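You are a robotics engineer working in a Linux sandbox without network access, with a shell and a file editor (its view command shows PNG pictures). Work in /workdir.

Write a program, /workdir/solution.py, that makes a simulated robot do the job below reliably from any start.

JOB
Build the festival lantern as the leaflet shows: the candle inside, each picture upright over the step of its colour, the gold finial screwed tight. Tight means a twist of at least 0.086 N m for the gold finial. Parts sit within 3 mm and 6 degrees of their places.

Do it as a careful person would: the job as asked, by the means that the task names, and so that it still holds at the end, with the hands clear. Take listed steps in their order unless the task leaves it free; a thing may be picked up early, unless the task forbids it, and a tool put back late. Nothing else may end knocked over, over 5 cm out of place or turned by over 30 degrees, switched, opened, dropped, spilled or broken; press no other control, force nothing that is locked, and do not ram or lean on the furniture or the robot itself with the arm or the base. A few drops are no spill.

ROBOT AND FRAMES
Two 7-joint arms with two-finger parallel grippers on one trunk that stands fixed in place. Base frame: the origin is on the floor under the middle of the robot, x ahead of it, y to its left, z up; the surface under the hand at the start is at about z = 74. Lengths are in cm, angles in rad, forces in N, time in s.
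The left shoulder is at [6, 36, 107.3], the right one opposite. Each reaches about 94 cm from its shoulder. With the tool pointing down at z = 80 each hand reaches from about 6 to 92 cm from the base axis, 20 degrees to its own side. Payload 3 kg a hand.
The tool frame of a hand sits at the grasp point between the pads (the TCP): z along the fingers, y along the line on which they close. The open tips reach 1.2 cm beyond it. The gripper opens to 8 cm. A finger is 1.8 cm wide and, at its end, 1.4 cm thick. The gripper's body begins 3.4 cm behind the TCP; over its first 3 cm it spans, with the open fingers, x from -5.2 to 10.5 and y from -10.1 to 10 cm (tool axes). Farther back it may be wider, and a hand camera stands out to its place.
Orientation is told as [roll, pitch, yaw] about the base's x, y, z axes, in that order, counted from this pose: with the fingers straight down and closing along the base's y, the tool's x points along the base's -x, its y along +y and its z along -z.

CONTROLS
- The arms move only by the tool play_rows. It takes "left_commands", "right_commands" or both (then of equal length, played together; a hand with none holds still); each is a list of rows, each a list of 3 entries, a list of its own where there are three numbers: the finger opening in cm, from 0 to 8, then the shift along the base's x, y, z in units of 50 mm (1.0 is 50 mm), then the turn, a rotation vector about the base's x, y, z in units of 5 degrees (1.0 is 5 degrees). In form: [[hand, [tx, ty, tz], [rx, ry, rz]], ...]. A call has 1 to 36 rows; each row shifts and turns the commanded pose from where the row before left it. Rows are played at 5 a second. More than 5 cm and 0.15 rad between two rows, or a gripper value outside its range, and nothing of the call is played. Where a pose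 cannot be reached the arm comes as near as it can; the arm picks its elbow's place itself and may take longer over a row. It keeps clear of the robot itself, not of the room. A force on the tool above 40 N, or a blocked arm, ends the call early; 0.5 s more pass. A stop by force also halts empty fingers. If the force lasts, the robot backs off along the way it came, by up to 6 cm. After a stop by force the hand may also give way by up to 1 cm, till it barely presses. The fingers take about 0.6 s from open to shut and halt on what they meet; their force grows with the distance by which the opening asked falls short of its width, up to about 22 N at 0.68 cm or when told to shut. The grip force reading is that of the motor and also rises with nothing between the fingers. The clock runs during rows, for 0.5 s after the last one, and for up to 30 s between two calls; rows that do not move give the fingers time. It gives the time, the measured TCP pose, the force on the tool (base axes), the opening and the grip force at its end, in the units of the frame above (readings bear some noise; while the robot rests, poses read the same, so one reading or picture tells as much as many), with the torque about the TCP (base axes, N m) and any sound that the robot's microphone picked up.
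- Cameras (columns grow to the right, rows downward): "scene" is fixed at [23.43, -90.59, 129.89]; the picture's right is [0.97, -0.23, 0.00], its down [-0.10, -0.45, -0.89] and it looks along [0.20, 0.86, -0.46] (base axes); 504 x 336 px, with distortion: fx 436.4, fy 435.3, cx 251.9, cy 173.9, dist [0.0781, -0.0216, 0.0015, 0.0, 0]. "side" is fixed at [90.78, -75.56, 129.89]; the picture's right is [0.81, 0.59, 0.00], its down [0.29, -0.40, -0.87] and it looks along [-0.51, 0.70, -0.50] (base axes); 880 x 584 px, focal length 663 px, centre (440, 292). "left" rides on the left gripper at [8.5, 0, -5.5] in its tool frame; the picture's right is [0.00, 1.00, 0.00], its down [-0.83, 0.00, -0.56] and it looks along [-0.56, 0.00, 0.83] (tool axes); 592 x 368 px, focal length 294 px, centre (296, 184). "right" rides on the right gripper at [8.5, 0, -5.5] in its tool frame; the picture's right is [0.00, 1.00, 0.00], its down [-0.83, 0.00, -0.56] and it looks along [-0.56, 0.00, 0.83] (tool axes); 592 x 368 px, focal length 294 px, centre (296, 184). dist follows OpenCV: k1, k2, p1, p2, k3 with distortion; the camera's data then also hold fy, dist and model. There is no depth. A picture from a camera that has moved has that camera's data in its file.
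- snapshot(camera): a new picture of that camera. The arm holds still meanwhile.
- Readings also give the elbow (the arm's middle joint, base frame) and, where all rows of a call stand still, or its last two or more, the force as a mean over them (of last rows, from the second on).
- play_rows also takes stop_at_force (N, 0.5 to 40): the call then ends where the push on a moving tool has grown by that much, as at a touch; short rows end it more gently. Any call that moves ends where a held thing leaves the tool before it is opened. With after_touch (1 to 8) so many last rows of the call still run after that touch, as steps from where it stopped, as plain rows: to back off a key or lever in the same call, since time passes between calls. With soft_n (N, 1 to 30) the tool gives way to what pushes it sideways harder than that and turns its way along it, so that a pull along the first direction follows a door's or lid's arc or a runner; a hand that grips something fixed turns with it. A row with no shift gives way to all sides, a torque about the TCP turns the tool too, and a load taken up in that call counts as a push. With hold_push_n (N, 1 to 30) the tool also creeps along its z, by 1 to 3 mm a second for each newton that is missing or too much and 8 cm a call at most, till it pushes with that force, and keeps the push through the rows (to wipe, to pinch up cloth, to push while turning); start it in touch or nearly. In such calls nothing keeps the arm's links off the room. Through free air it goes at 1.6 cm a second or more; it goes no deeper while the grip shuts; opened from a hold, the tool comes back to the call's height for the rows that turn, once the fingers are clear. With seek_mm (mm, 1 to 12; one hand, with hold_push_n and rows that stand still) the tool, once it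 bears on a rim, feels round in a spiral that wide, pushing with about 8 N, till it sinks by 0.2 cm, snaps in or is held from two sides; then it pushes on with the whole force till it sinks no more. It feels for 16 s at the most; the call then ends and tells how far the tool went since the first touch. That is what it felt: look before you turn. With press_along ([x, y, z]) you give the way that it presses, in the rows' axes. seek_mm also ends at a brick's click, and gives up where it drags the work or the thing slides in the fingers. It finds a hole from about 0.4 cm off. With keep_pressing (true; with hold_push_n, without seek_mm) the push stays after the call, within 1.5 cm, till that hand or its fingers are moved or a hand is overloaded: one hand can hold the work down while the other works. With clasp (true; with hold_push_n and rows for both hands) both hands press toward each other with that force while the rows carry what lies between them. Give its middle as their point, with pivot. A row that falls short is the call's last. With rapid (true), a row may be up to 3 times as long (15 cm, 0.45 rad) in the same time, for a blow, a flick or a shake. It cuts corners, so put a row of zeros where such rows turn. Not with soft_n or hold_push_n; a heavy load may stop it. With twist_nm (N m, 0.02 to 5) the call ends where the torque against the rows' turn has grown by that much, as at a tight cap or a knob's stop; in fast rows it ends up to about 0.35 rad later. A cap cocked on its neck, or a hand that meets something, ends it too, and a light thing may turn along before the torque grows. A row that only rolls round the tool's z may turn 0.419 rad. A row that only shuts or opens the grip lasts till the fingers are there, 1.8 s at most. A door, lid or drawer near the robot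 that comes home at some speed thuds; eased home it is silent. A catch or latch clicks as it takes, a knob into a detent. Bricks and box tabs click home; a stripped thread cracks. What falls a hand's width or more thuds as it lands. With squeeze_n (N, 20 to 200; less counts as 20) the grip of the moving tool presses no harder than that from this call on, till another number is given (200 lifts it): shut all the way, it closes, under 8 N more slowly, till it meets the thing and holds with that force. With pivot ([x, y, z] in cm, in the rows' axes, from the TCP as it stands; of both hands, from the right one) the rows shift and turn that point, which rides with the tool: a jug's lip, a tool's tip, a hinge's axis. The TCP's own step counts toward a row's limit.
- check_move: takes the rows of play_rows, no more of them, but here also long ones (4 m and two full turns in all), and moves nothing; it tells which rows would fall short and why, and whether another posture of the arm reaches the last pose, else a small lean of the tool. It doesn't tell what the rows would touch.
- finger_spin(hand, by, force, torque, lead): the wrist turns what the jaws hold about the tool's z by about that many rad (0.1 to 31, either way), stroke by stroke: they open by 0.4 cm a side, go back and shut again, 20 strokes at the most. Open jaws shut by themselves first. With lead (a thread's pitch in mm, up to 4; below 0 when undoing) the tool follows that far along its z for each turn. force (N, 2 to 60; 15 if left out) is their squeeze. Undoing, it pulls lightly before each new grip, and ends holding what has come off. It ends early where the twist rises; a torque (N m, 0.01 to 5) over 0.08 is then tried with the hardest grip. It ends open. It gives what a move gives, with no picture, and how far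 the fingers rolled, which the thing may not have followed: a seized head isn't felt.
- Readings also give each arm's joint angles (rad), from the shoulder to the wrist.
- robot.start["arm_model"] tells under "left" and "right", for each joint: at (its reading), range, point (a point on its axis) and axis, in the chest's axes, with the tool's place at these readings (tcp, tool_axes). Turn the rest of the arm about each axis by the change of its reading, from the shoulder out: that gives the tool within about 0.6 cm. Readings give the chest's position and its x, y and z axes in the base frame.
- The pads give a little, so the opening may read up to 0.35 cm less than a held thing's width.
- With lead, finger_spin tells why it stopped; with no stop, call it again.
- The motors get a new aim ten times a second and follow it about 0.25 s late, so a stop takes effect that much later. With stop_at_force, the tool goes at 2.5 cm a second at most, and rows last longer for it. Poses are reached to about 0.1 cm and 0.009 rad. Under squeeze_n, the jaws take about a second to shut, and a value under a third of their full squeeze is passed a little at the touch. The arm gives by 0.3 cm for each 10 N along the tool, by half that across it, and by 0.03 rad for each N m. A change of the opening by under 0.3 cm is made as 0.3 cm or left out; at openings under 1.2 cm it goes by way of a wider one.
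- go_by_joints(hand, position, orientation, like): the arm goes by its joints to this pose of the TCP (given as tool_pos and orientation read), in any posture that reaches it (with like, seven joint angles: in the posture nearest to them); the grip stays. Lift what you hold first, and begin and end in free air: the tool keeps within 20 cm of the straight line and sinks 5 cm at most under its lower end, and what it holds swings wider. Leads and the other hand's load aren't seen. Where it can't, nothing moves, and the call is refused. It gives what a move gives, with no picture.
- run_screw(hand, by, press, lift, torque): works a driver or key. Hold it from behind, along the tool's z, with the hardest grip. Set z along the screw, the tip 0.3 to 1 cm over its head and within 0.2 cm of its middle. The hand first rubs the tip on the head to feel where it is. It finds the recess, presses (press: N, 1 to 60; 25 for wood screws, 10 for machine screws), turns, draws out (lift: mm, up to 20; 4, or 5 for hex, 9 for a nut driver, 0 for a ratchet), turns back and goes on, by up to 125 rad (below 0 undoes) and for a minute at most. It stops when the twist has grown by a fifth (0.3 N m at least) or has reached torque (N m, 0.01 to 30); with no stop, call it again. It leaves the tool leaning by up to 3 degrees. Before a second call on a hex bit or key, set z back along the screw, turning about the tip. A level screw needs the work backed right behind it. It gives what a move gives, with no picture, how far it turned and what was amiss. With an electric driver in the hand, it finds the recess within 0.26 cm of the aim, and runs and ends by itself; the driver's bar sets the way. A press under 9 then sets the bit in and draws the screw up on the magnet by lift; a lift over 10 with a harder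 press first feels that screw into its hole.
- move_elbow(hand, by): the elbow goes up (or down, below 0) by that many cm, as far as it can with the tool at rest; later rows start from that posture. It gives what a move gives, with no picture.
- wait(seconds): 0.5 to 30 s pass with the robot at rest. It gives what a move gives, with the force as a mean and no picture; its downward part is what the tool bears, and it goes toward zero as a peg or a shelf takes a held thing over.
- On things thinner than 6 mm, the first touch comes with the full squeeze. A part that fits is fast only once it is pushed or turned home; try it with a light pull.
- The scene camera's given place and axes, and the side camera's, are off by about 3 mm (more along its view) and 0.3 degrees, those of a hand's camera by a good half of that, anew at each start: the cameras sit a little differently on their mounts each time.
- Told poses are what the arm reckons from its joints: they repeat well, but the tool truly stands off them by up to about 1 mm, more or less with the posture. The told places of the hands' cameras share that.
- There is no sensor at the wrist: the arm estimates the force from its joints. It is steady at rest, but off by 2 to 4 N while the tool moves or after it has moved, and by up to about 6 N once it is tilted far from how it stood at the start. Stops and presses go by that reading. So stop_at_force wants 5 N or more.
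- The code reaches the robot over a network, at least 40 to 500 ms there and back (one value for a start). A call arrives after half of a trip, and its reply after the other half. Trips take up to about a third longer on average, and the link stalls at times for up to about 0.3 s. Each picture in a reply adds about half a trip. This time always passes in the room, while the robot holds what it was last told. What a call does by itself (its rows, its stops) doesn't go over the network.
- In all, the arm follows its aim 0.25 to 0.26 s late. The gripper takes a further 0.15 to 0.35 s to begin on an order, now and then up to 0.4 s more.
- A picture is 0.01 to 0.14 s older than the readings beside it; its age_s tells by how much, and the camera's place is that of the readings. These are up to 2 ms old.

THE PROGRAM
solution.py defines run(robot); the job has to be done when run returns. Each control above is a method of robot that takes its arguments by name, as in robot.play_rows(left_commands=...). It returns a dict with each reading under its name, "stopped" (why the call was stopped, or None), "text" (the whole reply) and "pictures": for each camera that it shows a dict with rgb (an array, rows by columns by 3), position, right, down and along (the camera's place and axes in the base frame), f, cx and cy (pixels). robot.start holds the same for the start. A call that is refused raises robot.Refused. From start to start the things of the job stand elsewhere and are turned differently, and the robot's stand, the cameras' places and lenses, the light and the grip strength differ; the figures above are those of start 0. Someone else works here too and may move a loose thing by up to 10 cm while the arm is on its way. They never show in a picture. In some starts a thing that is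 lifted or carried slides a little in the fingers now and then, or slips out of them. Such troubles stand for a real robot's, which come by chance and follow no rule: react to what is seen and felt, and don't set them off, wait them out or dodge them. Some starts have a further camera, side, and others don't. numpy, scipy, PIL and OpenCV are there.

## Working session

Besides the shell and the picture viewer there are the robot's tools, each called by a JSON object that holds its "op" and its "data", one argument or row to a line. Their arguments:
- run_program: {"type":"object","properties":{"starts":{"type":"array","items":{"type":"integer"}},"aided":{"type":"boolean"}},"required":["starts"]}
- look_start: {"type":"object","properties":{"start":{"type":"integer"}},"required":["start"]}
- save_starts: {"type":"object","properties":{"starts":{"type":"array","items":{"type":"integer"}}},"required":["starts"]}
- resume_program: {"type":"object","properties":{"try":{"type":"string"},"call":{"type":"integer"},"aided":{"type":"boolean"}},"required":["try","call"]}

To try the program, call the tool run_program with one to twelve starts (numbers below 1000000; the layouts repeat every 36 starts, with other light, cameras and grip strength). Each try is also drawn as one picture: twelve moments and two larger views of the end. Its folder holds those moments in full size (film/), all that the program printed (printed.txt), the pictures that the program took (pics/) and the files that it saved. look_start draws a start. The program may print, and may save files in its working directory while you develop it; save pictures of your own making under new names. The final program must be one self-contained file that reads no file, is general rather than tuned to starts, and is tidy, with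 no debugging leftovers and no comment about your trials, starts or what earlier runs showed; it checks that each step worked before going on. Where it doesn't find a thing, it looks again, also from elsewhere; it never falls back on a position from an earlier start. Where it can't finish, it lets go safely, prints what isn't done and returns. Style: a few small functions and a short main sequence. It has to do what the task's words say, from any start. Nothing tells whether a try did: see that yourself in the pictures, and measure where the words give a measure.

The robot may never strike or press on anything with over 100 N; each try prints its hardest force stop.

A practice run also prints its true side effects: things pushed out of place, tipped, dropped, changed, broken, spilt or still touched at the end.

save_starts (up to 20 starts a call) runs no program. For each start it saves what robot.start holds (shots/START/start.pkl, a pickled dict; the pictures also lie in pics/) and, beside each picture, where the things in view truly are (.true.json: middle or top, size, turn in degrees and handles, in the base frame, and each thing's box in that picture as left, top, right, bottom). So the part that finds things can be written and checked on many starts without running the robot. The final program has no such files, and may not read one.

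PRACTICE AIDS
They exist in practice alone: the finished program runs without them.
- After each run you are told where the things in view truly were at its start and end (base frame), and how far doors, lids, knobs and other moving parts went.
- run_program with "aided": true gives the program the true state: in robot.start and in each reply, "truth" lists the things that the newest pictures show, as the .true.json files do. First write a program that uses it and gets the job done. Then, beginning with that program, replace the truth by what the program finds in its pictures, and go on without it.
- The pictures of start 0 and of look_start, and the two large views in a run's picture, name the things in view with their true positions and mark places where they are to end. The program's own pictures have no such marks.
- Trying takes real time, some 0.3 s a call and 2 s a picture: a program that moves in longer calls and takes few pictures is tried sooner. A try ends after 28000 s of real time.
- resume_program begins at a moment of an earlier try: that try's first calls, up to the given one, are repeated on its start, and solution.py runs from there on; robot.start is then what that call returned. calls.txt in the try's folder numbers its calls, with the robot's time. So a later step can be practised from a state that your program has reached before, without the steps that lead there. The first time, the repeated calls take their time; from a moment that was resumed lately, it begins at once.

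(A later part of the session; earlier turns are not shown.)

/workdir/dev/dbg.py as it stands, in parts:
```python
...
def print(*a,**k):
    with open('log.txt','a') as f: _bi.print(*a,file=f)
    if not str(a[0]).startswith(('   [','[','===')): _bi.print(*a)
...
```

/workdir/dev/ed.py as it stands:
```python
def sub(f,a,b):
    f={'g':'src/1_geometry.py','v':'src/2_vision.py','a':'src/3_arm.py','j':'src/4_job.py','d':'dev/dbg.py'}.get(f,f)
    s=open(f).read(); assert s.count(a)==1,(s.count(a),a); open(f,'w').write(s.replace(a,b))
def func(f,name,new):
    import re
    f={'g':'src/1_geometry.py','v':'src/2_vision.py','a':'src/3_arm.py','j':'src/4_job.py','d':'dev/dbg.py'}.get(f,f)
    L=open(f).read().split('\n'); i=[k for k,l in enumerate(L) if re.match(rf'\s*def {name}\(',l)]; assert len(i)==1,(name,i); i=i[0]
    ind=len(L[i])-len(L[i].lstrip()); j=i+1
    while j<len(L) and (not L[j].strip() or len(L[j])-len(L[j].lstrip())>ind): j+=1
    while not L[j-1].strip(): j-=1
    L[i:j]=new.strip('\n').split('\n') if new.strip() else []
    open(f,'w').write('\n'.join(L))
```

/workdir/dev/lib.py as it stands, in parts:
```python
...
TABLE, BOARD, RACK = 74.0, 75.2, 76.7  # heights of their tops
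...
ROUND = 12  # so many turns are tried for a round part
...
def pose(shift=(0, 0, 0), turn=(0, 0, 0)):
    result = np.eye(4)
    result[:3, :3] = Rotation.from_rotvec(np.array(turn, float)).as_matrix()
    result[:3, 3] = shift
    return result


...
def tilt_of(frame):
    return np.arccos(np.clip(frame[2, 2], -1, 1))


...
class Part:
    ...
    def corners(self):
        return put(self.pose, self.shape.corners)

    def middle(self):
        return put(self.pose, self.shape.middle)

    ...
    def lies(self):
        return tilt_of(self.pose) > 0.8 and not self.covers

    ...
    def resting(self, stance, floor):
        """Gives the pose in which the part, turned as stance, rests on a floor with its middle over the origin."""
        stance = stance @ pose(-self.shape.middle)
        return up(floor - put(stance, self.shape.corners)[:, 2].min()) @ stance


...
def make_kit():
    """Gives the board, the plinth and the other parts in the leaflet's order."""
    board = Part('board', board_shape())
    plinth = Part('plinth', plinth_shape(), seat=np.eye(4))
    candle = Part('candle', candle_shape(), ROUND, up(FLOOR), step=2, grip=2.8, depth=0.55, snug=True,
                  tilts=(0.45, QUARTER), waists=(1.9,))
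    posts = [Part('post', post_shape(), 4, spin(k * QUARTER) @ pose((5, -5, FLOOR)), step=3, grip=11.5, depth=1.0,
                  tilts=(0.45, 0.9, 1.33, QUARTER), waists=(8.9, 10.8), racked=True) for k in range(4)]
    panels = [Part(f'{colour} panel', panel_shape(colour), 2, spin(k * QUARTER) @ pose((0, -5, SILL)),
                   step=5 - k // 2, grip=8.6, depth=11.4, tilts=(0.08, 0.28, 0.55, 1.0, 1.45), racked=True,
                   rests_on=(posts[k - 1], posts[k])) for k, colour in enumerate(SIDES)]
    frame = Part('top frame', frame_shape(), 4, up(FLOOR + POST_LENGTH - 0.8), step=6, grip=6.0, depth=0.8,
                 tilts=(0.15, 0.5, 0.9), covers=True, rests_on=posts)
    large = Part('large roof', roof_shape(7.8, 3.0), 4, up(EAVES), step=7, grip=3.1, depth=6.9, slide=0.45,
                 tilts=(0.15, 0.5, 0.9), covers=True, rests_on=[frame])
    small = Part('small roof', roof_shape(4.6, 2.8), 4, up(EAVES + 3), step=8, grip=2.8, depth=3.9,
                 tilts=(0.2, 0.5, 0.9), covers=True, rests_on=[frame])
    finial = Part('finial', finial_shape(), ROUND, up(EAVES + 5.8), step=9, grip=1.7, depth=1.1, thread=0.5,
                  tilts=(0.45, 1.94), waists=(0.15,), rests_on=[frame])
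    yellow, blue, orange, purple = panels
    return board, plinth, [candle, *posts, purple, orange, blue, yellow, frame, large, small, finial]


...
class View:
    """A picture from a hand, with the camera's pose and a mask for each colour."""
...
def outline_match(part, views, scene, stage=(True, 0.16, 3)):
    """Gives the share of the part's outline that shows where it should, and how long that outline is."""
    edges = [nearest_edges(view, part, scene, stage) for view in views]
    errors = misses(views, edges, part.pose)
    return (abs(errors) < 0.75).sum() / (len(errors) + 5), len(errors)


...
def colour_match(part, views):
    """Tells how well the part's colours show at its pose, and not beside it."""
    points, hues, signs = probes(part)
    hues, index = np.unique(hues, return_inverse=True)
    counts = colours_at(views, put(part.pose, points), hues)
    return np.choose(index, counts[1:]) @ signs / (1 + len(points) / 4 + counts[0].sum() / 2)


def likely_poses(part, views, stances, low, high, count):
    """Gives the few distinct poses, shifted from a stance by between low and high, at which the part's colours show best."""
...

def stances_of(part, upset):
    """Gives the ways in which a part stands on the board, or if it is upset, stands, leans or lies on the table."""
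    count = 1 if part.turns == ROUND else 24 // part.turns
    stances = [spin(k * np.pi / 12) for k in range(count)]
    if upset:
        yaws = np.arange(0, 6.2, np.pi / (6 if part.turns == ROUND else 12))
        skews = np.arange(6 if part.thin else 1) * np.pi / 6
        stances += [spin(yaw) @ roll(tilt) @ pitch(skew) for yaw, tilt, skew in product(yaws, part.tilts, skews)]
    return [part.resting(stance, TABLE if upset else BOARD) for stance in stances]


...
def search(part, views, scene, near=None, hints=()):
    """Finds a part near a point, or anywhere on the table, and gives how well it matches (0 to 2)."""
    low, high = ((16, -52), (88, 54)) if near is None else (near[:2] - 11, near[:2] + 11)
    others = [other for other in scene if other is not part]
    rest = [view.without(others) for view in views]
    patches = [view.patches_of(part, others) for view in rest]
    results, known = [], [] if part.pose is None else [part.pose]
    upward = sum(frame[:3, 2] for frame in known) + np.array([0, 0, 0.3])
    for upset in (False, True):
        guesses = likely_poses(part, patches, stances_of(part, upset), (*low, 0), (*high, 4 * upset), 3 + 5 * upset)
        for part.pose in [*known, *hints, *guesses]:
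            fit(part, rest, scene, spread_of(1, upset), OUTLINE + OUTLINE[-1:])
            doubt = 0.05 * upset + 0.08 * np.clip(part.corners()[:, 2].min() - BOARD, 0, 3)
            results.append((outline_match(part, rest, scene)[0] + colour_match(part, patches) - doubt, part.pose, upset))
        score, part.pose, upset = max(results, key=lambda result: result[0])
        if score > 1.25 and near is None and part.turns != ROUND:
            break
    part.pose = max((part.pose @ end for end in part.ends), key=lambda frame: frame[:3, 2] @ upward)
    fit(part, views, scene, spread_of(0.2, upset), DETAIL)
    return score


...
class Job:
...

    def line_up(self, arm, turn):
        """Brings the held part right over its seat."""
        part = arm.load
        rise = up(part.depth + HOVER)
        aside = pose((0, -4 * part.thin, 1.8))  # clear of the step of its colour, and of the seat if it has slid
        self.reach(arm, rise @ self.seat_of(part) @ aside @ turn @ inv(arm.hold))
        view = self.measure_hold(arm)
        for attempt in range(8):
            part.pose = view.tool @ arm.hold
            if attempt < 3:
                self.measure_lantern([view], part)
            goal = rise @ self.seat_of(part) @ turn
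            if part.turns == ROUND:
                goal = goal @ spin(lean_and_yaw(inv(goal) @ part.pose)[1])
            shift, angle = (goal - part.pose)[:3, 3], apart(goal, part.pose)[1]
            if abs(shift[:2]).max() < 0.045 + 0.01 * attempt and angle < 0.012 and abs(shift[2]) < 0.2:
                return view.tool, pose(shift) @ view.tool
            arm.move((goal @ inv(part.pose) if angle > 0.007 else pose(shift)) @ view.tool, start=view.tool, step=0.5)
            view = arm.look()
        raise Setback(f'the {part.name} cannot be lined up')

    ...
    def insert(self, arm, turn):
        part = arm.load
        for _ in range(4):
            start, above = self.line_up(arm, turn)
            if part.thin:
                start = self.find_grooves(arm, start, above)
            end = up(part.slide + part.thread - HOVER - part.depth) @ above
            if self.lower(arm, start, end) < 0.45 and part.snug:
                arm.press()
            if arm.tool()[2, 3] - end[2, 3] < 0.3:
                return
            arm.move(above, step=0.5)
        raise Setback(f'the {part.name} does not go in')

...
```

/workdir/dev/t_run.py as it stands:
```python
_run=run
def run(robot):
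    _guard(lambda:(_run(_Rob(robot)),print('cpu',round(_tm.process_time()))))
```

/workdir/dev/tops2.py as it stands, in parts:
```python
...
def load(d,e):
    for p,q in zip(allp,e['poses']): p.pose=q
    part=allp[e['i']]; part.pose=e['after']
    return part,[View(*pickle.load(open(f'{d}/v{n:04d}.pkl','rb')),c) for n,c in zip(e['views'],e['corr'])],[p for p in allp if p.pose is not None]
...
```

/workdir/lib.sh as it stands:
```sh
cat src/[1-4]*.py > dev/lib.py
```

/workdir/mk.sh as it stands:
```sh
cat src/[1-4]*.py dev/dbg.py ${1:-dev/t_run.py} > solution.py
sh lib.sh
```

```bash
cd /workdir && cat > dev/e1.py <<'E'
import sys; sys.path.insert(0,'dev')
from ed import *
sub('g',"        return tilt_of(self.pose) > 0.8 and not self.covers","        return tilt_of(self.pose) > 0.8 and (self.racked or self.turns == ROUND)")
sub('g',"tilts=(0.45, 1.94), waists=(0.15,), rests_on=[frame])","tilts=(0.45, 1.94), waists=(0.15,), covers=True, rests_on=[frame])")
sub('v','''def stances_of(part, upset):
    """Gives the ways in which a part stands on the board, or if it is upset, stands, leans or lies on the table."""''','''def stances_of(part, floor, upset):
    """Gives the ways in which a part stands on a floor and, if it may be upset, leans or lies there."""''')
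sub('v',"part.resting(stance, TABLE if upset else BOARD)","part.resting(stance, floor)")
sub('v','''    for upset in (False, True):
        guesses = likely_poses(part, patches, stances_of(part, upset), (*low, 0), (*high, 4 * upset), 3 + 5 * upset)
''','''    for floor, upset in ((BOARD, False), (TABLE, False), (TABLE, True)):
        stances = stances_of(part, floor, upset)
        guesses = likely_poses(part, patches, stances, (*low, 0), (*high, 4 * upset), 3 + 5 * upset)
''')
sub('v','''            doubt = 0.05 * upset + 0.08 * np.clip(part.corners()[:, 2].min() - BOARD, 0, 3)
            results.append((outline_match(part, rest, scene)[0] + colour_match(part, patches) - doubt, part.pose, upset))
''','''            match = outline_match(part, rest, scene)[0] + colour_match(part, patches)
            doubt = 0.07 * (upset or tilt_of(part.pose) > 0.12) + 0.02 * (floor < BOARD)
            results.append((match - doubt - 0.08 * np.clip(part.corners()[:, 2].min() - BOARD, 0, 3), part.pose, upset))
''')
sub('j',"    def line_up(self, arm, turn):\n        \"\"\"Brings the held part right over its seat.\"\"\"","    def line_up(self, arm, turn):\n        \"\"\"Brings the held part over its seat, turned so; gives the tool's pose as it is and as it should be.\"\"\"")
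sub('j','''        for _ in range(4):
            start, above = self.line_up(arm, turn)
''','''        for ahead in (0, 0, 0.15, -0.15, 0):  # along the camera's view, where it judges least well
            start, above = self.line_up(arm, turn @ pose((ahead, 0, 0)))
''')
E
python dev/e1.py; sh lib.sh; cp dev/lib.py dev/libnew.py; cat src_058/[1-4]*.py > dev/libold.py
cat > dev/h6.py <<'E'
# regression of search on saved views with truth
import sys,glob,re,pickle,importlib
sys.path.insert(0,'dev')
import numpy as np
np.set_printoptions(precision=2,suppress=True,linewidth=200)
L=importlib.import_module(sys.argv[1])
out={}
for run in sorted(glob.glob('runs/047*')+glob.glob('runs/058*')):
    shots=pickle.load(open(f'{run}/shots.pkl','rb'))
    for l in open(f'{run}/log.txt'):
        m=re.search(r'\[(\d+)\] search (finial|candle|small roof|large roof) ',l)
        if not m: continue
        n=int(m[1]); s=[s for s in shots[n] if s['name']==m[2]][0]
        if len(s['views'])>2 and 'roof' in m[2]: continue
        board,plinth,parts=L.make_kit(); allp=[plinth]+parts
        for p,x in zip(allp,s['poses']): p.pose=x
        part=allp[s['i']]; part.pose=s['before']
        views=[L.View(*pickle.load(open(f'{run}/v{v:04d}.pkl','rb')),c) for v,c in zip(s['views'],s['corr'])]
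        sc=L.search(part,views,[p for p in allp if p.pose is not None],part.middle() if len(views)==2 else None)
        out[run[5:],n,m[2]]=(len(views),round(sc,2),part.middle(),round(np.degrees(L.tilt_of(part.pose)),1))
        pickle.dump(out,open(f'dev/h6_{sys.argv[1]}.pkl','wb'))
E
export OMP_NUM_THREADS=1; (timeout 560 python dev/h6.py libold & timeout 560 python dev/h6.py libnew; wait); python - <<'E'
import pickle,numpy as np
np.set_printoptions(precision=2,suppress=True,linewidth=200)
a,b=[pickle.load(open(f'dev/h6_{k}.pkl','rb')) for k in('libold','libnew')]
print(len(a),len(b))
for k in b:
    if k in a and (np.linalg.norm(a[k][2]-b[k][2])>.25 or abs(a[k][3]-b[k][3])>4 or b[k][3]>3): print(k,*a[k],'|',*b[k][1:])
E
```

```text
192 192
('047_start101', 14, 'candle') 4 1.45 [25.51 21.48 77.96] 6.4 | 1.41 [25.51 21.48 77.96] 6.4
('047_start101', 14, 'finial') 4 1.69 [28.53  1.04 76.53] 27.7 | 1.69 [27.9   1.04 76.78] 0.1
('047_start104', 339, 'small roof') 2 1.47 [47.43 40.32 76.4 ] 9.9 | 1.4 [47.43 40.32 76.4 ] 9.9
('047_start104', 346, 'small roof') 2 1.47 [47.4  40.38 76.42] 9.7 | 1.4 [47.4  40.38 76.42] 9.7
('047_start72', 14, 'finial') 4 1.63 [24.27 -8.74 76.19] 30.6 | 1.59 [24.27 -8.74 76.19] 30.6
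('047_start72', 85, 'finial') 4 1.63 [24.18 -8.85 76.33] 31.4 | 1.59 [24.18 -8.85 76.33] 31.4
('047_start72', 296, 'finial') 4 1.61 [24.21 -8.87 76.27] 31.4 | 1.54 [24.21 -8.87 76.27] 31.4
('047_start72', 358, 'small roof') 2 1.47 [51.22 33.3  76.35] 9.4 | 1.4 [51.22 33.3  76.35] 9.4
('047_start72', 365, 'small roof') 2 1.45 [51.27 33.31 76.27] 9.3 | 1.4 [51.28 33.31 76.26] 9.3
('047_start72', 392, 'finial') 2 1.71 [24.19 -8.82 76.29] 31.1 | 1.64 [24.19 -8.82 76.29] 31.1
('047_start72', 398, 'finial') 2 1.71 [24.18 -8.79 76.3 ] 30.8 | 1.65 [24.18 -8.8  76.3 ] 30.3
('047_start73', 14, 'candle') 4 1.1 [ 23.5  -23.77  77.63] 19.7 | 1.06 [ 23.5  -23.77  77.63] 19.7
('047_start73', 18, 'candle') 2 1.53 [ 23.25 -23.79  77.14] 21.5 | 1.49 [ 23.25 -23.79  77.14] 21.5
('047_start73', 25, 'candle') 2 1.66 [ 23.12 -23.96  77.02] 22.1 | 1.62 [ 23.12 -23.96  77.03] 22.4
('047_start73', 339, 'small roof') 2 1.39 [54.24 35.63 76.34] 12.6 | 1.35 [54.24 35.63 76.34] 12.6
('047_start73', 346, 'small roof') 2 1.47 [54.16 35.62 76.43] 12.4 | 1.4 [54.16 35.62 76.43] 12.4
('047_start75', 385, 'finial') 4 1.7 [29.25  3.29 77.17] 14.5 | 1.67 [29.   3.5 77. ] 0.1
('047_start85', 14, 'finial') 4 1.73 [ 28.83 -20.28  75.85] 10.9 | 1.73 [ 28.77 -20.64  75.44] 0.1
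('047_start93', 14, 'finial') 4 1.65 [44.   18.53 76.63] 29.3 | 1.61 [44.   18.53 76.63] 29.3
('047_start93', 309, 'finial') 4 1.58 [43.88 19.15 76.09] 27.9 | 1.54 [43.88 19.15 76.09] 27.9
('047_start93', 351, 'finial') 4 1.52 [43.87 19.13 76.14] 27.9 | 1.45 [43.87 19.13 76.14] 27.9
('047_start93', 386, 'small roof') 2 1.44 [73.4  37.95 76.24] 8.7 | 1.37 [73.4  37.95 76.24] 8.6
('047_start93', 396, 'small roof') 2 1.47 [73.35 38.   76.28] 8.6 | 1.4 [73.35 38.   76.28] 8.7
('047_start93', 422, 'finial') 2 1.61 [43.87 18.93 76.07] 26.8 | 1.57 [43.87 18.93 76.07] 26.8
('047_start93', 427, 'finial') 2 1.63 [43.96 18.96 76.13] 28.0 | 1.59 [43.96 18.96 76.13] 28.0
('047_start93', 458, 'finial') 4 1.22 [68.67 -1.21 97.5 ] 3.9 | 1.18 [68.67 -1.21 97.5 ] 3.9
('047_start93', 462, 'finial') 2 1.37 [68.6  -1.32 97.63] 3.6 | 1.37 [68.6  -1.32 97.63] 3.6
('058_start10', 14, 'finial') 4 1.69 [28.57 14.49 76.39] 13.8 | 1.65 [28.57 14.49 76.39] 13.8
('058_start10', 308, 'small roof') 2 1.48 [52.1  40.48 76.34] 9.8 | 1.41 [52.1  40.48 76.34] 9.8
('058_start10', 315, 'small roof') 2 1.48 [52.14 40.43 76.27] 9.7 | 1.42 [52.14 40.43 76.27] 9.8
('058_start10', 338, 'finial') 2 1.69 [27.87 15.35 75.42] 30.8 | 1.69 [28.33 14.71 75.57] 0.1
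('058_start12', 14, 'candle') 4 1.55 [28.08 18.61 77.15] 18.7 | 1.51 [28.08 18.61 77.15] 18.7
('058_start12', 14, 'finial') 4 1.65 [ 31.01 -12.07  77.41] 12.5 | 1.61 [ 31.01 -12.07  77.41] 12.5
('058_start12', 20, 'candle') 2 1.66 [28.1  18.7  77.16] 19.0 | 1.61 [28.1  18.7  77.13] 19.7
('058_start12', 27, 'candle') 2 1.62 [27.93 18.72 77.15] 19.5 | 1.56 [27.94 18.72 77.15] 20.0
('058_start12', 394, 'small roof') 2 1.46 [52.79 32.71 76.29] 11.1 | 1.39 [52.79 32.71 76.29] 11.1
('058_start12', 401, 'small roof') 2 1.46 [52.8  32.75 76.27] 10.6 | 1.41 [52.8  32.74 76.27] 10.5
('058_start16', 14, 'finial') 4 1.65 [ 34.62 -13.02  76.3 ] 28.9 | 1.61 [ 34.62 -13.02  76.3 ] 28.9
('058_start16', 307, 'small roof') 2 1.5 [52.92 36.16 76.41] 9.5 | 1.43 [52.92 36.16 76.41] 9.5
('058_start16', 314, 'small roof') 2 1.46 [52.89 36.14 76.41] 9.4 | 1.39 [52.89 36.14 76.41] 9.5
('058_start16', 336, 'finial') 2 1.67 [ 34.58 -13.22  76.16] 28.8 | 1.63 [ 34.58 -13.21  76.17] 28.2
('058_start16', 341, 'finial') 2 1.68 [ 34.52 -13.18  76.21] 28.4 | 1.64 [ 34.52 -13.18  76.21] 28.4
('058_start17', 14, 'finial') 4 1.65 [23.9  -5.23 76.24] 25.3 | 1.61 [23.9  -5.23 76.24] 25.3
('058_start17', 348, 'finial') 2 1.65 [23.6  -5.42 76.13] 25.3 | 1.58 [23.6  -5.42 76.13] 25.3
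('058_start17', 353, 'finial') 2 1.71 [23.58 -5.36 76.03] 24.5 | 1.67 [23.58 -5.36 76.03] 24.5
('058_start24', 14, 'candle') 4 1.2 [33.4  24.2  79.28] 18.5 | 1.16 [33.4  24.2  79.28] 18.5
('058_start24', 19, 'candle') 2 1.55 [33.18 24.49 76.95] 21.3 | 1.51 [33.18 24.49 76.95] 21.3
('058_start24', 24, 'candle') 2 1.71 [33.2  24.55 77.02] 21.7 | 1.64 [33.2  24.55 77.02] 21.7
('058_start27', 14, 'finial') 4 1.66 [29.22  8.78 76.4 ] 31.1 | 1.62 [29.22  8.78 76.4 ] 31.1
('058_start27', 194, 'finial') 4 1.66 [29.18  8.67 76.54] 31.1 | 1.59 [29.18  8.66 76.52] 31.5
('058_start27', 308, 'finial') 4 1.64 [29.27  8.68 76.44] 31.1 | 1.57 [29.27  8.68 76.44] 31.1
('058_start27', 430, 'small roof') 2 1.46 [59.87 36.82 76.42] 11.1 | 1.39 [59.87 36.82 76.42] 11.1
('058_start27', 437, 'small roof') 2 1.47 [59.84 36.78 76.38] 11.2 | 1.4 [59.84 36.78 76.38] 11.3
('058_start27', 454, 'finial') 4 1.71 [29.2   8.73 76.4 ] 31.1 | 1.64 [29.2   8.73 76.4 ] 31.1
('058_start27', 459, 'small roof') 2 1.47 [59.86 36.82 76.37] 11.1 | 1.4 [59.87 36.82 76.36] 11.1
('058_start27', 466, 'small roof') 2 1.47 [59.85 36.78 76.36] 11.1 | 1.42 [59.85 36.78 76.36] 11.1
('058_start27', 495, 'finial') 2 1.7 [29.11  8.83 76.33] 30.9 | 1.63 [29.11  8.83 76.33] 30.9
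('058_start27', 501, 'finial') 2 1.7 [29.09  8.8  76.21] 30.6 | 1.64 [29.09  8.8  76.22] 30.0
```

```bash
cd /workdir && sh mk.sh && (time OMP_NUM_THREADS=1 S=a timeout 550 python dev/simu.py 5) 2>&1 | tail -6
```

```text
cpu 72
off seat: []

real	1m12.225s
user	1m11.346s
sys	0m1.169s
```

{"op": "run_program", "data": {
  "starts": [27,23,12,10,28,32,36,38,39,40,41,43]
}}

```text
start 27: the program ran to its end; ended at 878 s after 436 calls; force stops 0; side effects: none; picture: runs/060_start27/film.png
truly, at the start (base frame, cm): lantern plinth middle [56.1, -5.4, 76.4], turned 174.0 degrees; battery candle middle [30.9, -13.3, 77.8], turned 87.0 degrees; lantern post middle [38.5, 31.3, 81.4], turned -90.0 degrees; lantern post middle [38.5, 25.3, 81.4], turned -90.0 degrees; lantern post middle [38.5, 19.3, 81.4], turned -90.0 degrees; lantern post middle [38.5, 13.3, 81.4], turned -90.0 degrees; yellow picture panel middle [37.5, -17.2, 80.4], turned 0.0 degrees; blue picture panel middle [37.5, -22.8, 80.4], turned 0.0 degrees; orange picture panel middle [37.5, -28.4, 80.4], turned 0.0 degrees; purple picture panel middle [37.5, -34.0, 80.4], turned 0.0 degrees; top frame middle [51.3, 14.6, 79.3], turned 17.0 degrees; large roof middle [56.6, -25.9, 76.7], turned -109.0 degrees; small roof middle [59.9, 36.9, 76.4], turned -169.0 degrees; gold finial middle [29.1, 8.8, 76.2], turned -61.0 degrees; yellow t-shirt middle [66.6, -51.2, 75.2], its own corners (two of the hem, then the upper outer ends) [[54.1, -44.1, 74.2], [55.4, -43.8, 75.2], [64.2, -52.2, 75.6], [64.7, -53.8, 74.5]], the middle of its top edge [56.8, -58.3, 74.9], 25% lying open; green craft board middle [47.5, -1.2, 75.3], turned -90.0 degrees
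truly, at the end (base frame, cm): lantern plinth middle [56.1, -5.4, 76.4], turned 174.0 degrees; lantern post middle [51.7, 0.1, 82.8], turned -97.0 degrees; lantern post middle [61.7, -1.0, 82.8], turned -97.0 degrees; lantern post middle [50.6, -9.8, 82.8], turned -96.0 degrees; lantern post middle [60.5, -10.9, 82.8], turned -97.0 degrees; yellow picture panel middle [56.6, -0.4, 82.8], turned -7.0 degrees; blue picture panel middle [51.1, -4.9, 82.8], turned 83.0 degrees; orange picture panel middle [55.5, -10.4, 82.8], turned -7.0 degrees; purple picture panel middle [61.0, -6.0, 82.8], turned 83.0 degrees; top frame middle [56.1, -5.4, 92.4], turned -7.0 degrees; large roof middle [56.1, -5.4, 91.1], turned -97.0 degrees; small roof middle [56.1, -5.4, 94.0], turned 173.0 degrees; gold finial middle [56.1, -5.4, 97.0], turned -161.0 degrees
Setback: the purple panel left the fingers.
Setback: the fingers do not get round the large roof.
The lantern is built and the finial is tight.
cpu 117

start 23: the program ran to its end; ended at 1034 s after 525 calls; force stops 0; side effects: none; picture: runs/060_start23/film.png
truly, at the start (base frame, cm): lantern plinth middle [58.1, -5.1, 76.4], turned -90.0 degrees; battery candle middle [43.1, -1.9, 77.8], turned 88.0 degrees; lantern post middle [43.2, 27.5, 81.4], turned -90.0 degrees; lantern post middle [43.2, 21.5, 81.4], turned -90.0 degrees; lantern post middle [43.2, 15.5, 81.4], turned -90.0 degrees; lantern post middle [43.2, 9.5, 81.4], turned -90.0 degrees; yellow picture panel middle [42.1, -21.0, 80.4], turned 0.0 degrees; blue picture panel middle [42.1, -26.6, 80.4], turned 0.0 degrees; orange picture panel middle [42.1, -32.2, 80.4], turned 0.0 degrees; purple picture panel middle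 [42.1, -37.8, 80.4], turned 0.0 degrees; top frame middle [60.7, 12.7, 79.3], turned -90.0 degrees; large roof middle [64.2, -31.0, 76.7], turned 80.0 degrees; small roof middle [57.9, 27.5, 76.6], turned -99.0 degrees; gold finial middle [38.9, -11.7, 76.8], turned -124.0 degrees; lantern leaflet middle [83.0, 21.9, 87.3], turned -88.0 degrees; green craft board middle [52.1, -5.1, 75.3], turned -90.0 degrees
truly, at the end (base frame, cm): lantern plinth middle [58.1, -5.1, 76.4], turned -90.0 degrees; battery candle middle [58.2, -5.1, 79.3], turned 79.0 degrees; lantern post middle [53.1, 0.0, 82.8], turned -90.0 degrees; lantern post middle [63.2, -0.1, 82.8], turned -90.0 degrees; lantern post middle [53.1, -10.0, 82.8], turned -90.0 degrees; lantern post middle [63.2, -10.1, 82.8], turned -90.0 degrees; yellow picture panel middle [53.1, -5.0, 82.8], turned 90.0 degrees; blue picture panel middle [58.1, -10.1, 82.8], turned 0.0 degrees; orange picture panel middle [63.1, -5.1, 82.8], turned 90.0 degrees; purple picture panel middle [58.1, -0.1, 82.8], turned -1.0 degrees; top frame middle [58.1, -5.1, 92.4], turned -90.0 degrees; large roof middle [58.1, -5.1, 91.1], turned 88.0 degrees; small roof middle [58.1, -5.1, 94.0], turned -91.0 degrees; gold finial middle [58.1, -5.1, 97.0], turned -143.0 degrees
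Setback: the post left the fingers.
Setback: the yellow panel left the fingers.
Setback: the small roof left the fingers.
Setback: the small roof left the fingers.
The lantern is built and the finial is tight.
cpu 145

start 12: the program ran to its end; ended at 937 s after 433 calls; force stops 0; side effects: none; picture: runs/060_start12/film.png
truly, at the start (base frame, cm): lantern plinth middle [49.6, -4.2, 76.4], turned -18.0 degrees; battery candle middle [28.0, 18.7, 77.1], turned 52.0 degrees; lantern post middle [38.5, 26.3, 81.4], turned -90.0 degrees; lantern post middle [38.5, 20.3, 81.4], turned -90.0 degrees; lantern post middle [38.5, 14.3, 81.4], turned -90.0 degrees; lantern post middle [38.5, 8.3, 81.4], turned -90.0 degrees; yellow picture panel middle [37.5, -22.2, 80.4], turned 0.0 degrees; blue picture panel middle [37.5, -27.8, 80.4], turned 0.0 degrees; orange picture panel middle [37.5, -33.4, 80.4], turned 0.0 degrees; purple picture panel middle [37.5, -39.0, 80.4], turned 0.0 degrees; top frame middle [47.6, 18.4, 79.3], turned 90.0 degrees; large roof middle [56.4, -35.6, 76.7], turned -44.0 degrees; small roof middle [52.7, 32.7, 76.3], turned -87.0 degrees; gold finial middle [30.7, -12.4, 76.8], turned 42.0 degrees; lantern leaflet middle [84.7, 20.4, 87.3], turned -78.0 degrees; green craft board middle [47.5, -6.2, 75.3], turned -90.0 degrees
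truly, at the end (base frame, cm): lantern plinth middle [49.6, -4.2, 76.4], turned -19.0 degrees; lantern post middle [46.4, 2.1, 82.8], turned -109.0 degrees; lantern post middle [55.9, -1.1, 82.8], turned -108.0 degrees; lantern post middle [43.3, -7.4, 82.8], turned -107.0 degrees; lantern post middle [52.7, -10.6, 82.8], turned -108.0 degrees; yellow picture panel middle [47.9, -8.9, 82.8], turned 162.0 degrees; blue picture panel middle [54.3, -5.9, 82.8], turned 72.0 degrees; orange picture panel middle [51.0, 0.6, 82.8], turned 162.0 degrees; purple picture panel middle [44.8, -2.7, 82.8], turned 72.0 degrees; top frame middle [49.5, -4.3, 92.4], turned 72.0 degrees; large roof middle [49.6, -4.3, 91.1], turned -18.0 degrees; small roof middle [49.5, -4.3, 94.0], turned -108.0 degrees; gold finial middle [49.5, -4.3, 97.0], turned 72.0 degrees
Setback: the lantern is not where it was.
Setback: the finial does not sit in its place.
The lantern is built and the finial is tight.
cpu 106

start 10: the program ran to its end; ended at 752 s after 390 calls; force stops 0; side effects: none; picture: runs/060_start10/film.png
truly, at the start (base frame, cm): lantern plinth middle [53.8, 2.3, 76.4], turned -90.0 degrees; battery candle middle [33.2, -7.9, 77.8], turned -79.0 degrees; lantern post middle [38.8, 34.8, 81.4], turned -90.0 degrees; lantern post middle [38.8, 28.8, 81.4], turned -90.0 degrees; lantern post middle [38.8, 22.8, 81.4], turned -90.0 degrees; lantern post middle [38.8, 16.8, 81.4], turned -90.0 degrees; yellow picture panel middle [37.7, -13.7, 80.4], turned 0.0 degrees; blue picture panel middle [37.7, -19.3, 80.4], turned 0.0 degrees; orange picture panel middle [37.7, -24.9, 80.4], turned 0.0 degrees; purple picture panel middle [37.7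, -30.5, 80.4], turned 0.0 degrees; top frame middle [56.3, 20.1, 79.3], turned -90.0 degrees; large roof middle [58.7, -20.3, 76.7], turned -114.0 degrees; small roof middle [52.2, 40.5, 76.4], turned 113.0 degrees; gold finial middle [28.5, 14.7, 75.6], turned -179.0 degrees; green craft board middle [47.8, 2.3, 75.3], turned -90.0 degrees; lantern leaflet middle [84.6, 27.6, 87.3], turned -94.0 degrees
truly, at the end (base frame, cm): lantern plinth middle [53.8, 2.3, 76.4], turned -90.0 degrees; battery candle middle [53.8, 2.3, 79.3], turned -110.0 degrees; lantern post middle [48.8, 7.3, 82.8], turned -92.0 degrees; lantern post middle [58.8, 7.2, 82.8], turned -90.0 degrees; lantern post middle [48.7, -2.7, 82.8], turned -90.0 degrees; lantern post middle [58.7, -2.8, 82.8], turned -92.0 degrees; yellow picture panel middle [48.8, 2.4, 82.8], turned 89.0 degrees; blue picture panel middle [53.6, -2.7, 82.8], turned -1.0 degrees; orange picture panel middle [58.8, 2.2, 82.8], turned 89.0 degrees; purple picture panel middle [53.8, 7.3, 82.8], turned -1.0 degrees; top frame middle [53.8, 2.3, 92.4], turned -91.0 degrees; large roof middle [53.8, 2.2, 91.1], turned -91.0 degrees; small roof middle [53.8, 2.2, 94.0], turned 89.0 degrees; gold finial middle [53.8, 2.3, 97.0], turned 73.0 degrees
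The lantern is built and the finial is tight.
cpu 70

start 28: the program ran to its end; ended at 910 s after 409 calls; force stops 0; side effects: none; picture: runs/060_start28/film.png
truly, at the start (base frame, cm): lantern plinth middle [47.9, -8.6, 76.4], turned -100.0 degrees; battery candle middle [28.7, -7.3, 77.8], turned -179.0 degrees; lantern post middle [32.0, 24.6, 81.4], turned -89.0 degrees; lantern post middle [32.1, 18.6, 81.4], turned -89.0 degrees; lantern post middle [32.3, 12.6, 81.4], turned -89.0 degrees; lantern post middle [32.4, 6.6, 81.4], turned -89.0 degrees; yellow picture panel middle [32.0, -23.9, 80.4], turned 1.0 degrees; blue picture panel middle [32.2, -29.5, 80.4], turned 1.0 degrees; orange picture panel middle [32.3, -35.1, 80.4], turned 1.0 degrees; purple picture panel middle [32.4, -40.7, 80.4], turned 1.0 degrees; top frame middle [49.8, 10.3, 79.3], turned -89.0 degrees; large roof middle [51.0, -36.2, 76.7], turned -156.0 degrees; small roof middle [44.0, 25.1, 76.6], turned 124.0 degrees; gold finial middle [25.9, 8.5, 76.8], turned -126.0 degrees; lantern leaflet middle [81.0, 11.3, 87.3], turned -85.0 degrees; green craft board middle [41.7, -7.7, 75.3], turned -89.0 degrees
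truly, at the end (base frame, cm): lantern plinth middle [47.9, -8.6, 76.4], turned -101.0 degrees; battery candle middle [47.9, -8.6, 79.3], turned 130.0 degrees; lantern post middle [44.0, -2.7, 82.8], turned 169.0 degrees; lantern post middle [53.7, -4.5, 82.8], turned -101.0 degrees; lantern post middle [42.1, -12.6, 82.8], turned -101.0 degrees; lantern post middle [51.9, -14.4, 82.8], turned -102.0 degrees; yellow picture panel middle [43.0, -7.6, 82.8], turned 79.0 degrees; blue picture panel middle [46.9, -13.5, 82.8], turned 169.0 degrees; orange picture panel middle [52.8, -9.5, 82.8], turned 79.0 degrees; purple picture panel middle [48.8, -3.6, 82.8], turned 169.0 degrees; top frame middle [47.9, -8.5, 92.4], turned -101.0 degrees; large roof middle [47.9, -8.5, 91.1], turned -101.0 degrees; small roof middle [47.9, -8.5, 94.0], turned 79.0 degrees; gold finial middle [47.9, -8.5, 97.0], turned -146.0 degrees
Setback: the top frame left the fingers.
The lantern is built and the finial is tight.
cpu 80

start 32: the program ran to its end; ended at 1963 s after 731 calls; force stops 1, the hardest at 47 N; side effects: none; picture: runs/060_start32/film.png
truly, at the start (base frame, cm): lantern plinth middle [47.6, -0.5, 76.4], turned -91.0 degrees; battery candle middle [31.4, 23.8, 77.8], turned 90.0 degrees; lantern post middle [38.8, 35.0, 81.4], turned -92.0 degrees; lantern post middle [38.7, 29.0, 81.4], turned -92.0 degrees; lantern post middle [38.5, 23.0, 81.4], turned -92.0 degrees; lantern post middle [38.3, 17.0, 81.4], turned -92.0 degrees; yellow picture panel middle [36.5, -13.5, 80.4], turned -2.0 degrees; blue picture panel middle [36.4, -19.1, 80.4], turned -2.0 degrees; orange picture panel middle [36.2, -24.7, 80.4], turned -2.0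 degrees; purple picture panel middle [36.1, -30.3, 80.4], turned -2.0 degrees; top frame middle [55.9, 19.8, 79.3], turned -92.0 degrees; large roof middle [52.4, -24.1, 76.7], turned 13.0 degrees; small roof middle [47.4, 40.4, 76.4], turned -31.0 degrees; gold finial middle [31.7, 4.2, 76.8], turned 49.0 degrees; lantern leaflet middle [78.7, 36.0, 87.3], turned -97.0 degrees; green craft board middle [47.0, 2.2, 75.3], turned -92.0 degrees
truly, at the end (base frame, cm): lantern plinth middle [47.6, -0.5, 76.4], turned -91.0 degrees; battery candle middle [47.6, -0.4, 79.3], turned 154.0 degrees; lantern post middle [42.7, 4.5, 82.8], turned -91.0 degrees; lantern post middle [52.6, 4.5, 82.8], turned -90.0 degrees; lantern post middle [42.6, -5.4, 82.8], turned -92.0 degrees; lantern post middle [52.5, -5.5, 82.8], turned -93.0 degrees; yellow picture panel middle [42.7, -0.4, 82.8], turned 89.0 degrees; blue picture panel middle [47.6, -5.4, 82.8], turned 0.0 degrees; orange picture panel middle [52.5, -0.5, 82.8], turned 90.0 degrees; purple picture panel middle [47.7, 4.5, 82.8], turned 0.0 degrees; top frame middle [32.2, 4.0, 79.6], turned -25.0 degrees; large roof middle [32.3, 4.1, 78.3], turned 65.0 degrees; small roof middle [32.0, 4.1, 81.2], turned 67.0 degrees; gold finial middle [31.5, 4.1, 84.8], turned 56.0 degrees
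Setback: the lantern is not where it was.
Setback: the top frame is not where it was.
Setback: the top frame is not to be seen.
Setback: the top frame is not to be seen.
Setback: the top frame is not to be seen.
Setback: the top frame is not to be seen.
Setback: the top frame is not to be seen.
Setback: the top frame is not to be seen.
Setback: the top frame is not to be seen.
Setback: the top frame is not to be seen.
Setback: the top frame is not to be seen.
Setback: the top frame is not to be seen.
Not done: the top frame is not in its place; the large roof is not in its place; the small roof is not in its place; the finial is not in its place; the finial is not screwed tight.
cpu 857

start 36: the program ran to its end; ended at 912 s after 425 calls; force stops 0; side effects: none; picture: runs/060_start36/film.png
truly, at the start (base frame, cm): lantern plinth middle [48.5, -6.2, 76.4], turned -90.0 degrees; battery candle middle [27.1, 20.7, 77.8], turned -80.0 degrees; lantern post middle [33.5, 26.3, 81.4], turned -90.0 degrees; lantern post middle [33.5, 20.3, 81.4], turned -90.0 degrees; lantern post middle [33.5, 14.3, 81.4], turned -90.0 degrees; lantern post middle [33.5, 8.3, 81.4], turned -90.0 degrees; yellow picture panel middle [32.5, -22.2, 80.4], turned 0.0 degrees; blue picture panel middle [32.5, -27.8, 80.4], turned 0.0 degrees; orange picture panel middle [32.5, -33.4, 80.4], turned 0.0 degrees; purple picture panel middle [32.5, -39.0, 80.4], turned 0.0 degrees; top frame middle [50.5, 15.9, 79.3], turned 41.0 degrees; large roof middle [54.3, -27.9, 76.7], turned 132.0 degrees; small roof middle [51.2, 33.2, 76.2], turned -78.0 degrees; gold finial middle [24.1, -8.9, 76.2], turned 64.0 degrees; lantern leaflet middle [78.1, 18.6, 87.3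], turned -82.0 degrees; green craft board middle [42.5, -6.2, 75.3], turned -90.0 degrees
truly, at the end (base frame, cm): lantern plinth middle [48.5, -6.2, 76.4], turned -90.0 degrees; battery candle middle [48.5, -6.2, 79.3], turned -19.0 degrees; lantern post middle [43.5, -1.2, 82.8], turned -180.0 degrees; lantern post middle [53.5, -1.2, 82.8], turned -91.0 degrees; lantern post middle [43.5, -11.2, 82.8], turned -90.0 degrees; lantern post middle [53.5, -11.2, 82.8], turned -90.0 degrees; yellow picture panel middle [43.4, -6.1, 82.8], turned 90.0 degrees; blue picture panel middle [48.4, -11.2, 82.8], turned -1.0 degrees; orange picture panel middle [53.5, -6.3, 82.8], turned 90.0 degrees; purple picture panel middle [48.4, -1.1, 82.8], turned 0.0 degrees; top frame middle [48.5, -6.2, 92.4], turned -1.0 degrees; large roof middle [48.4, -6.2, 91.1], turned 179.0 degrees; small roof middle [48.4, -6.1, 94.0], turned -91.0 degrees; gold finial middle [48.5, -6.2, 97.0], turned 134.0 degrees
Setback: the post left the fingers.
The lantern is built and the finial is tight.
cpu 90

start 38: the program ran to its end; ended at 838 s after 385 calls; force stops 0; side effects: none; picture: runs/060_start38/film.png
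truly, at the start (base frame, cm): lantern plinth middle [64.8, -4.6, 76.4], turned 107.0 degrees; battery candle middle [46.9, 0.1, 77.8], turned -51.0 degrees; lantern post middle [52.6, 31.9, 81.4], turned -89.0 degrees; lantern post middle [52.7, 25.9, 81.4], turned -89.0 degrees; lantern post middle [52.8, 19.9, 81.4], turned -89.0 degrees; lantern post middle [52.9, 13.9, 81.4], turned -89.0 degrees; yellow picture panel middle [52.3, -16.6, 80.4], turned 1.0 degrees; blue picture panel middle [52.4, -22.2, 80.4], turned 1.0 degrees; orange picture panel middle [52.5, -27.8, 80.4], turned 1.0 degrees; purple picture panel middle [52.5, -33.4, 80.4], turned 1.0 degrees; top frame middle [66.8, 15.5, 79.3], turned -179.0 degrees; large roof middle [72.8, -30.7, 76.7], turned -108.0 degrees; small roof middle [73.1, 37.6, 76.5], turned 33.0 degrees; gold finial middle [43.9, -28.7, 76.2], turned 138.0 degrees; green craft board middle [62.1, -0.4, 75.3], turned -89.0 degrees
truly, at the end (base frame, cm): lantern plinth middle [64.9, -4.6, 76.4], turned 107.0 degrees; battery candle middle [64.9, -4.6, 79.3], turned -64.0 degrees; lantern post middle [68.2, 1.6, 82.8], turned -75.0 degrees; lantern post middle [58.6, -1.3, 82.8], turned -73.0 degrees; lantern post middle [71.1, -7.9, 82.8], turned -73.0 degrees; lantern post middle [61.5, -10.8, 82.8], turned -73.0 degrees; yellow picture panel middle [69.6, -3.2, 82.8], turned 106.0 degrees; blue picture panel middle [63.5, 0.2, 82.8], turned 16.0 degrees; orange picture panel middle [60.0, -6.0, 82.8], turned 106.0 degrees; purple picture panel middle [66.2, -9.4, 82.8], turned 16.0 degrees; top frame middle [64.8, -4.6, 92.4], turned -164.0 degrees; large roof middle [64.8, -4.6, 91.1], turned -74.0 degrees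; small roof middle [64.8, -4.6, 94.0], turned -74.0 degrees; gold finial middle [64.8, -4.6, 97.0], turned -124.0 degrees
The lantern is built and the finial is tight.
cpu 72

start 39: the program ran to its end; ended at 758 s after 382 calls; force stops 0; side effects: none; picture: runs/060_start39/film.png
truly, at the start (base frame, cm): lantern plinth middle [47.8, -5.9, 76.4], turned -90.0 degrees; battery candle middle [26.3, -5.5, 77.8], turned -118.0 degrees; lantern post middle [32.8, 26.5, 81.4], turned -90.0 degrees; lantern post middle [32.8, 20.5, 81.4], turned -90.0 degrees; lantern post middle [32.8, 14.5, 81.4], turned -90.0 degrees; lantern post middle [32.8, 8.5, 81.4], turned -90.0 degrees; yellow picture panel middle [31.9, -22.0, 80.4], turned 0.0 degrees; blue picture panel middle [31.9, -27.6, 80.4], turned 0.0 degrees; orange picture panel middle [31.9, -33.2, 80.4], turned 0.0 degrees; purple picture panel middle [31.9, -38.8, 80.4], turned 0.0 degrees; top frame middle [50.3, 11.9, 79.3], turned -90.0 degrees; large roof middle [48.3, -26.8, 76.7], turned 29.0 degrees; small roof middle [48.8, 26.0, 76.6], turned 81.0 degrees; gold finial middle [28.7, 3.6, 76.8], turned -117.0 degrees; lantern leaflet middle [80.1, 17.1, 87.3], turned -86.0 degrees; yellow t-shirt middle [61.6, -56.1, 75.2], its own corners (two of the hem, then the upper outer ends) [[49.1, -49.0, 74.2], [50.4, -48.7, 75.2], [59.2, -57.2, 75.6], [59.7, -58.8, 74.5]], the middle of its top edge [51.9, -63.3, 74.9], 25% lying open
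truly, at the end (base frame, cm): lantern plinth middle [47.8, -6.0, 76.4], turned -90.0 degrees; battery candle middle [47.8, -5.9, 79.3], turned -167.0 degrees; lantern post middle [52.9, -0.9, 82.8], turned -180.0 degrees; lantern post middle [42.9, -0.9, 82.8], turned -91.0 degrees; lantern post middle [52.9, -11.0, 82.8], turned -90.0 degrees; lantern post middle [42.8, -10.9, 82.8], turned -90.0 degrees; yellow picture panel middle [42.8, -5.9, 82.8], turned 91.0 degrees; blue picture panel middle [47.8, -11.0, 82.8], turned 0.0 degrees; orange picture panel middle [52.9, -6.0, 82.8], turned 90.0 degrees; purple picture panel middle [47.8, -0.9, 82.8], turned 1.0 degrees; top frame middle [47.9, -5.9, 92.4], turned -90.0 degrees; large roof middle [47.9, -6.0, 91.1], turned 90.0 degrees; small roof middle [47.8, -5.9, 94.0], turned 90.0 degrees; gold finial middle [47.9, -5.9, 97.0], turned -133.0 degrees; yellow t-shirt middle [61.6, -56.1, 75.2], its own corners (two of the hem, then the upper outer ends) [[49.1, -49.0, 74.2], [50.4, -48.7, 75.2], [59.2, -57.2, 75.6], [59.7, -58.8, 74.5]], the middle of its top edge [51.9, -63.3, 74.9], 25% lying open
The lantern is built and the finial is tight.
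cpu 64

start 40: the program ran to its end; ended at 714 s after 365 calls; force stops 0; side effects: none; picture: runs/060_start40/film.png
truly, at the start (base frame, cm): lantern plinth middle [54.1, -6.0, 76.4], turned -90.0 degrees; battery candle middle [28.9, -2.7, 77.1], turned 39.0 degrees; lantern post middle [38.9, 26.4, 81.4], turned -90.0 degrees; lantern post middle [38.9, 20.4, 81.4], turned -90.0 degrees; lantern post middle [39.0, 14.4, 81.4], turned -90.0 degrees; lantern post middle [39.0, 8.4, 81.4], turned -90.0 degrees; yellow picture panel middle [38.2, -22.1, 80.4], turned 0.0 degrees; blue picture panel middle [38.2, -27.7, 80.4], turned 0.0 degrees; orange picture panel middle [38.3, -33.3, 80.4], turned 0.0 degrees; purple picture panel middle [38.3, -38.9, 80.4], turned 0.0 degrees; top frame middle [57.4, 14.4, 79.3], turned -84.0 degrees; large roof middle [56.0, -29.9, 76.7], turned 145.0 degrees; small roof middle [57.9, 29.1, 76.6], turned -14.0 degrees; gold finial middle [31.6, -15.2, 76.8], turned 144.0 degrees; lantern leaflet middle [84.2, 17.3, 87.3], turned -110.0 degrees; green craft board middle [48.1, -6.0, 75.3], turned -90.0 degrees
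truly, at the end (base frame, cm): lantern plinth middle [54.1, -6.0, 76.4], turned -90.0 degrees; battery candle middle [54.1, -6.0, 79.4], turned 157.0 degrees; lantern post middle [59.1, -0.9, 82.8], turned -91.0 degrees; lantern post middle [49.1, -1.0, 82.8], turned -91.0 degrees; lantern post middle [59.1, -11.0, 82.8], turned -91.0 degrees; lantern post middle [49.1, -11.0, 82.8], turned -91.0 degrees; yellow picture panel middle [49.0, -6.0, 82.8], turned 90.0 degrees; blue picture panel middle [54.0, -11.0, 82.8], turned 0.0 degrees; orange picture panel middle [59.1, -6.0, 82.8], turned 89.0 degrees; purple picture panel middle [54.1, -1.0, 82.8], turned 0.0 degrees; top frame middle [54.1, -6.0, 92.4], turned -91.0 degrees; large roof middle [54.1, -6.0, 91.1], turned 179.0 degrees; small roof middle [54.2, -5.9, 94.0], turned -91.0 degrees; gold finial middle [54.1, -6.0, 97.0], turned 160.0 degrees
The lantern is built and the finial is tight.
cpu 60

start 41: the program ran to its end; ended at 878 s after 390 calls; force stops 0; side effects: none; picture: runs/060_start41/film.png
truly, at the start (base frame, cm): lantern plinth middle [62.5, -4.8, 76.4], turned 93.0 degrees; battery candle middle [42.9, -23.6, 77.1], turned -12.0 degrees; lantern post middle [54.2, 30.8, 81.4], turned -91.0 degrees; lantern post middle [54.1, 24.8, 81.4], turned -91.0 degrees; lantern post middle [54.0, 18.8, 81.4], turned -91.0 degrees; lantern post middle [53.9, 12.8, 81.4], turned -91.0 degrees; yellow picture panel middle [52.3, -17.7, 80.4], turned -1.0 degrees; blue picture panel middle [52.2, -23.3, 80.4], turned -1.0 degrees; orange picture panel middle [52.1, -28.9, 80.4], turned -1.0 degrees; purple picture panel middle [52.0, -34.5, 80.4], turned -1.0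 degrees; top frame middle [69.0, 13.3, 79.3], turned -1.0 degrees; large roof middle [74.0, -26.1, 76.7], turned 13.0 degrees; small roof middle [71.1, 36.5, 76.4], turned 158.0 degrees; gold finial middle [46.9, 3.0, 76.8], turned 61.0 degrees; green craft board middle [62.6, -1.9, 75.3], turned -91.0 degrees; yellow t-shirt middle [81.6, -51.2, 75.2], its own corners (two of the hem, then the upper outer ends) [[69.1, -44.1, 74.2], [70.4, -43.8, 75.2], [79.2, -52.2, 75.6], [79.7, -53.8, 74.5]], the middle of its top edge [71.8, -58.3, 74.9], 25% lying open
truly, at the end (base frame, cm): lantern plinth middle [62.5, -4.8, 76.4], turned 93.0 degrees; battery candle middle [62.4, -4.8, 79.4], turned 52.0 degrees; lantern post middle [67.2, 0.5, 82.8], turned -88.0 degrees; lantern post middle [57.2, 0.0, 82.8], turned -88.0 degrees; lantern post middle [67.7, -9.5, 82.8], turned -88.0 degrees; lantern post middle [57.7, -10.0, 82.8], turned -86.0 degrees; yellow picture panel middle [67.5, -4.5, 82.8], turned 93.0 degrees; blue picture panel middle [62.3, 0.3, 82.8], turned 3.0 degrees; orange picture panel middle [57.4, -5.0, 82.8], turned 93.0 degrees; purple picture panel middle [62.6, -9.8, 82.8], turned 3.0 degrees; top frame middle [62.5, -4.7, 92.4], turned 2.0 degrees; large roof middle [62.5, -4.7, 91.1], turned 92.0 degrees; small roof middle [62.5, -4.7, 94.0], turned 92.0 degrees; gold finial middle [62.5, -4.7, 97.0], turned -14.0 degrees
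The lantern is built and the finial is tight.
cpu 66

start 43: the program ran to its end; ended at 774 s after 381 calls; force stops 0; side effects: none; picture: runs/060_start43/film.png
truly, at the start (base frame, cm): lantern plinth middle [51.9, 3.6, 76.4], turned -89.0 degrees; battery candle middle [30.3, 15.0, 77.8], turned 27.0 degrees; lantern post middle [36.4, 35.8, 81.4], turned -89.0 degrees; lantern post middle [36.5, 29.8, 81.4], turned -89.0 degrees; lantern post middle [36.6, 23.8, 81.4], turned -89.0 degrees; lantern post middle [36.7, 17.8, 81.4], turned -89.0 degrees; yellow picture panel middle [36.2, -12.7, 80.4], turned 1.0 degrees; blue picture panel middle [36.3, -18.3, 80.4], turned 1.0 degrees; orange picture panel middle [36.4, -23.9, 80.4], turned 1.0 degrees; purple picture panel middle [36.5, -29.5, 80.4], turned 1.0 degrees; top frame middle [54.1, 21.4, 79.3], turned -89.0 degrees; large roof middle [58.7, -20.0, 76.7], turned -76.0 degrees; small roof middle [48.5, 39.8, 76.6], turned -74.0 degrees; gold finial middle [30.9, 2.1, 76.8], turned -39.0 degrees; lantern leaflet middle [80.3, 30.2, 87.3], turned -99.0 degrees; green craft board middle [45.9, 3.5, 75.3], turned -89.0 degrees
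truly, at the end (base frame, cm): lantern plinth middle [51.9, 3.6, 76.4], turned -89.0 degrees; battery candle middle [51.8, 3.5, 79.3], turned 15.0 degrees; lantern post middle [56.8, 8.7, 82.8], turned -90.0 degrees; lantern post middle [46.8, 8.5, 82.8], turned -180.0 degrees; lantern post middle [57.0, -1.4, 82.8], turned -90.0 degrees; lantern post middle [46.9, -1.5, 82.8], turned -90.0 degrees; yellow picture panel middle [46.9, 3.4, 82.8], turned 90.0 degrees; blue picture panel middle [51.8, -1.4, 82.8], turned 0.0 degrees; top frame middle [51.9, 3.5, 92.4], turned -90.0 degrees; large roof middle [51.9, 3.5, 91.1], turned -90.0 degrees; small roof middle [52.0, 3.6, 94.0], turned -90.0 degrees; gold finial middle [51.9, 3.5, 97.0], turned -51.0 degrees
The lantern is built and the finial is tight.
cpu 65
```

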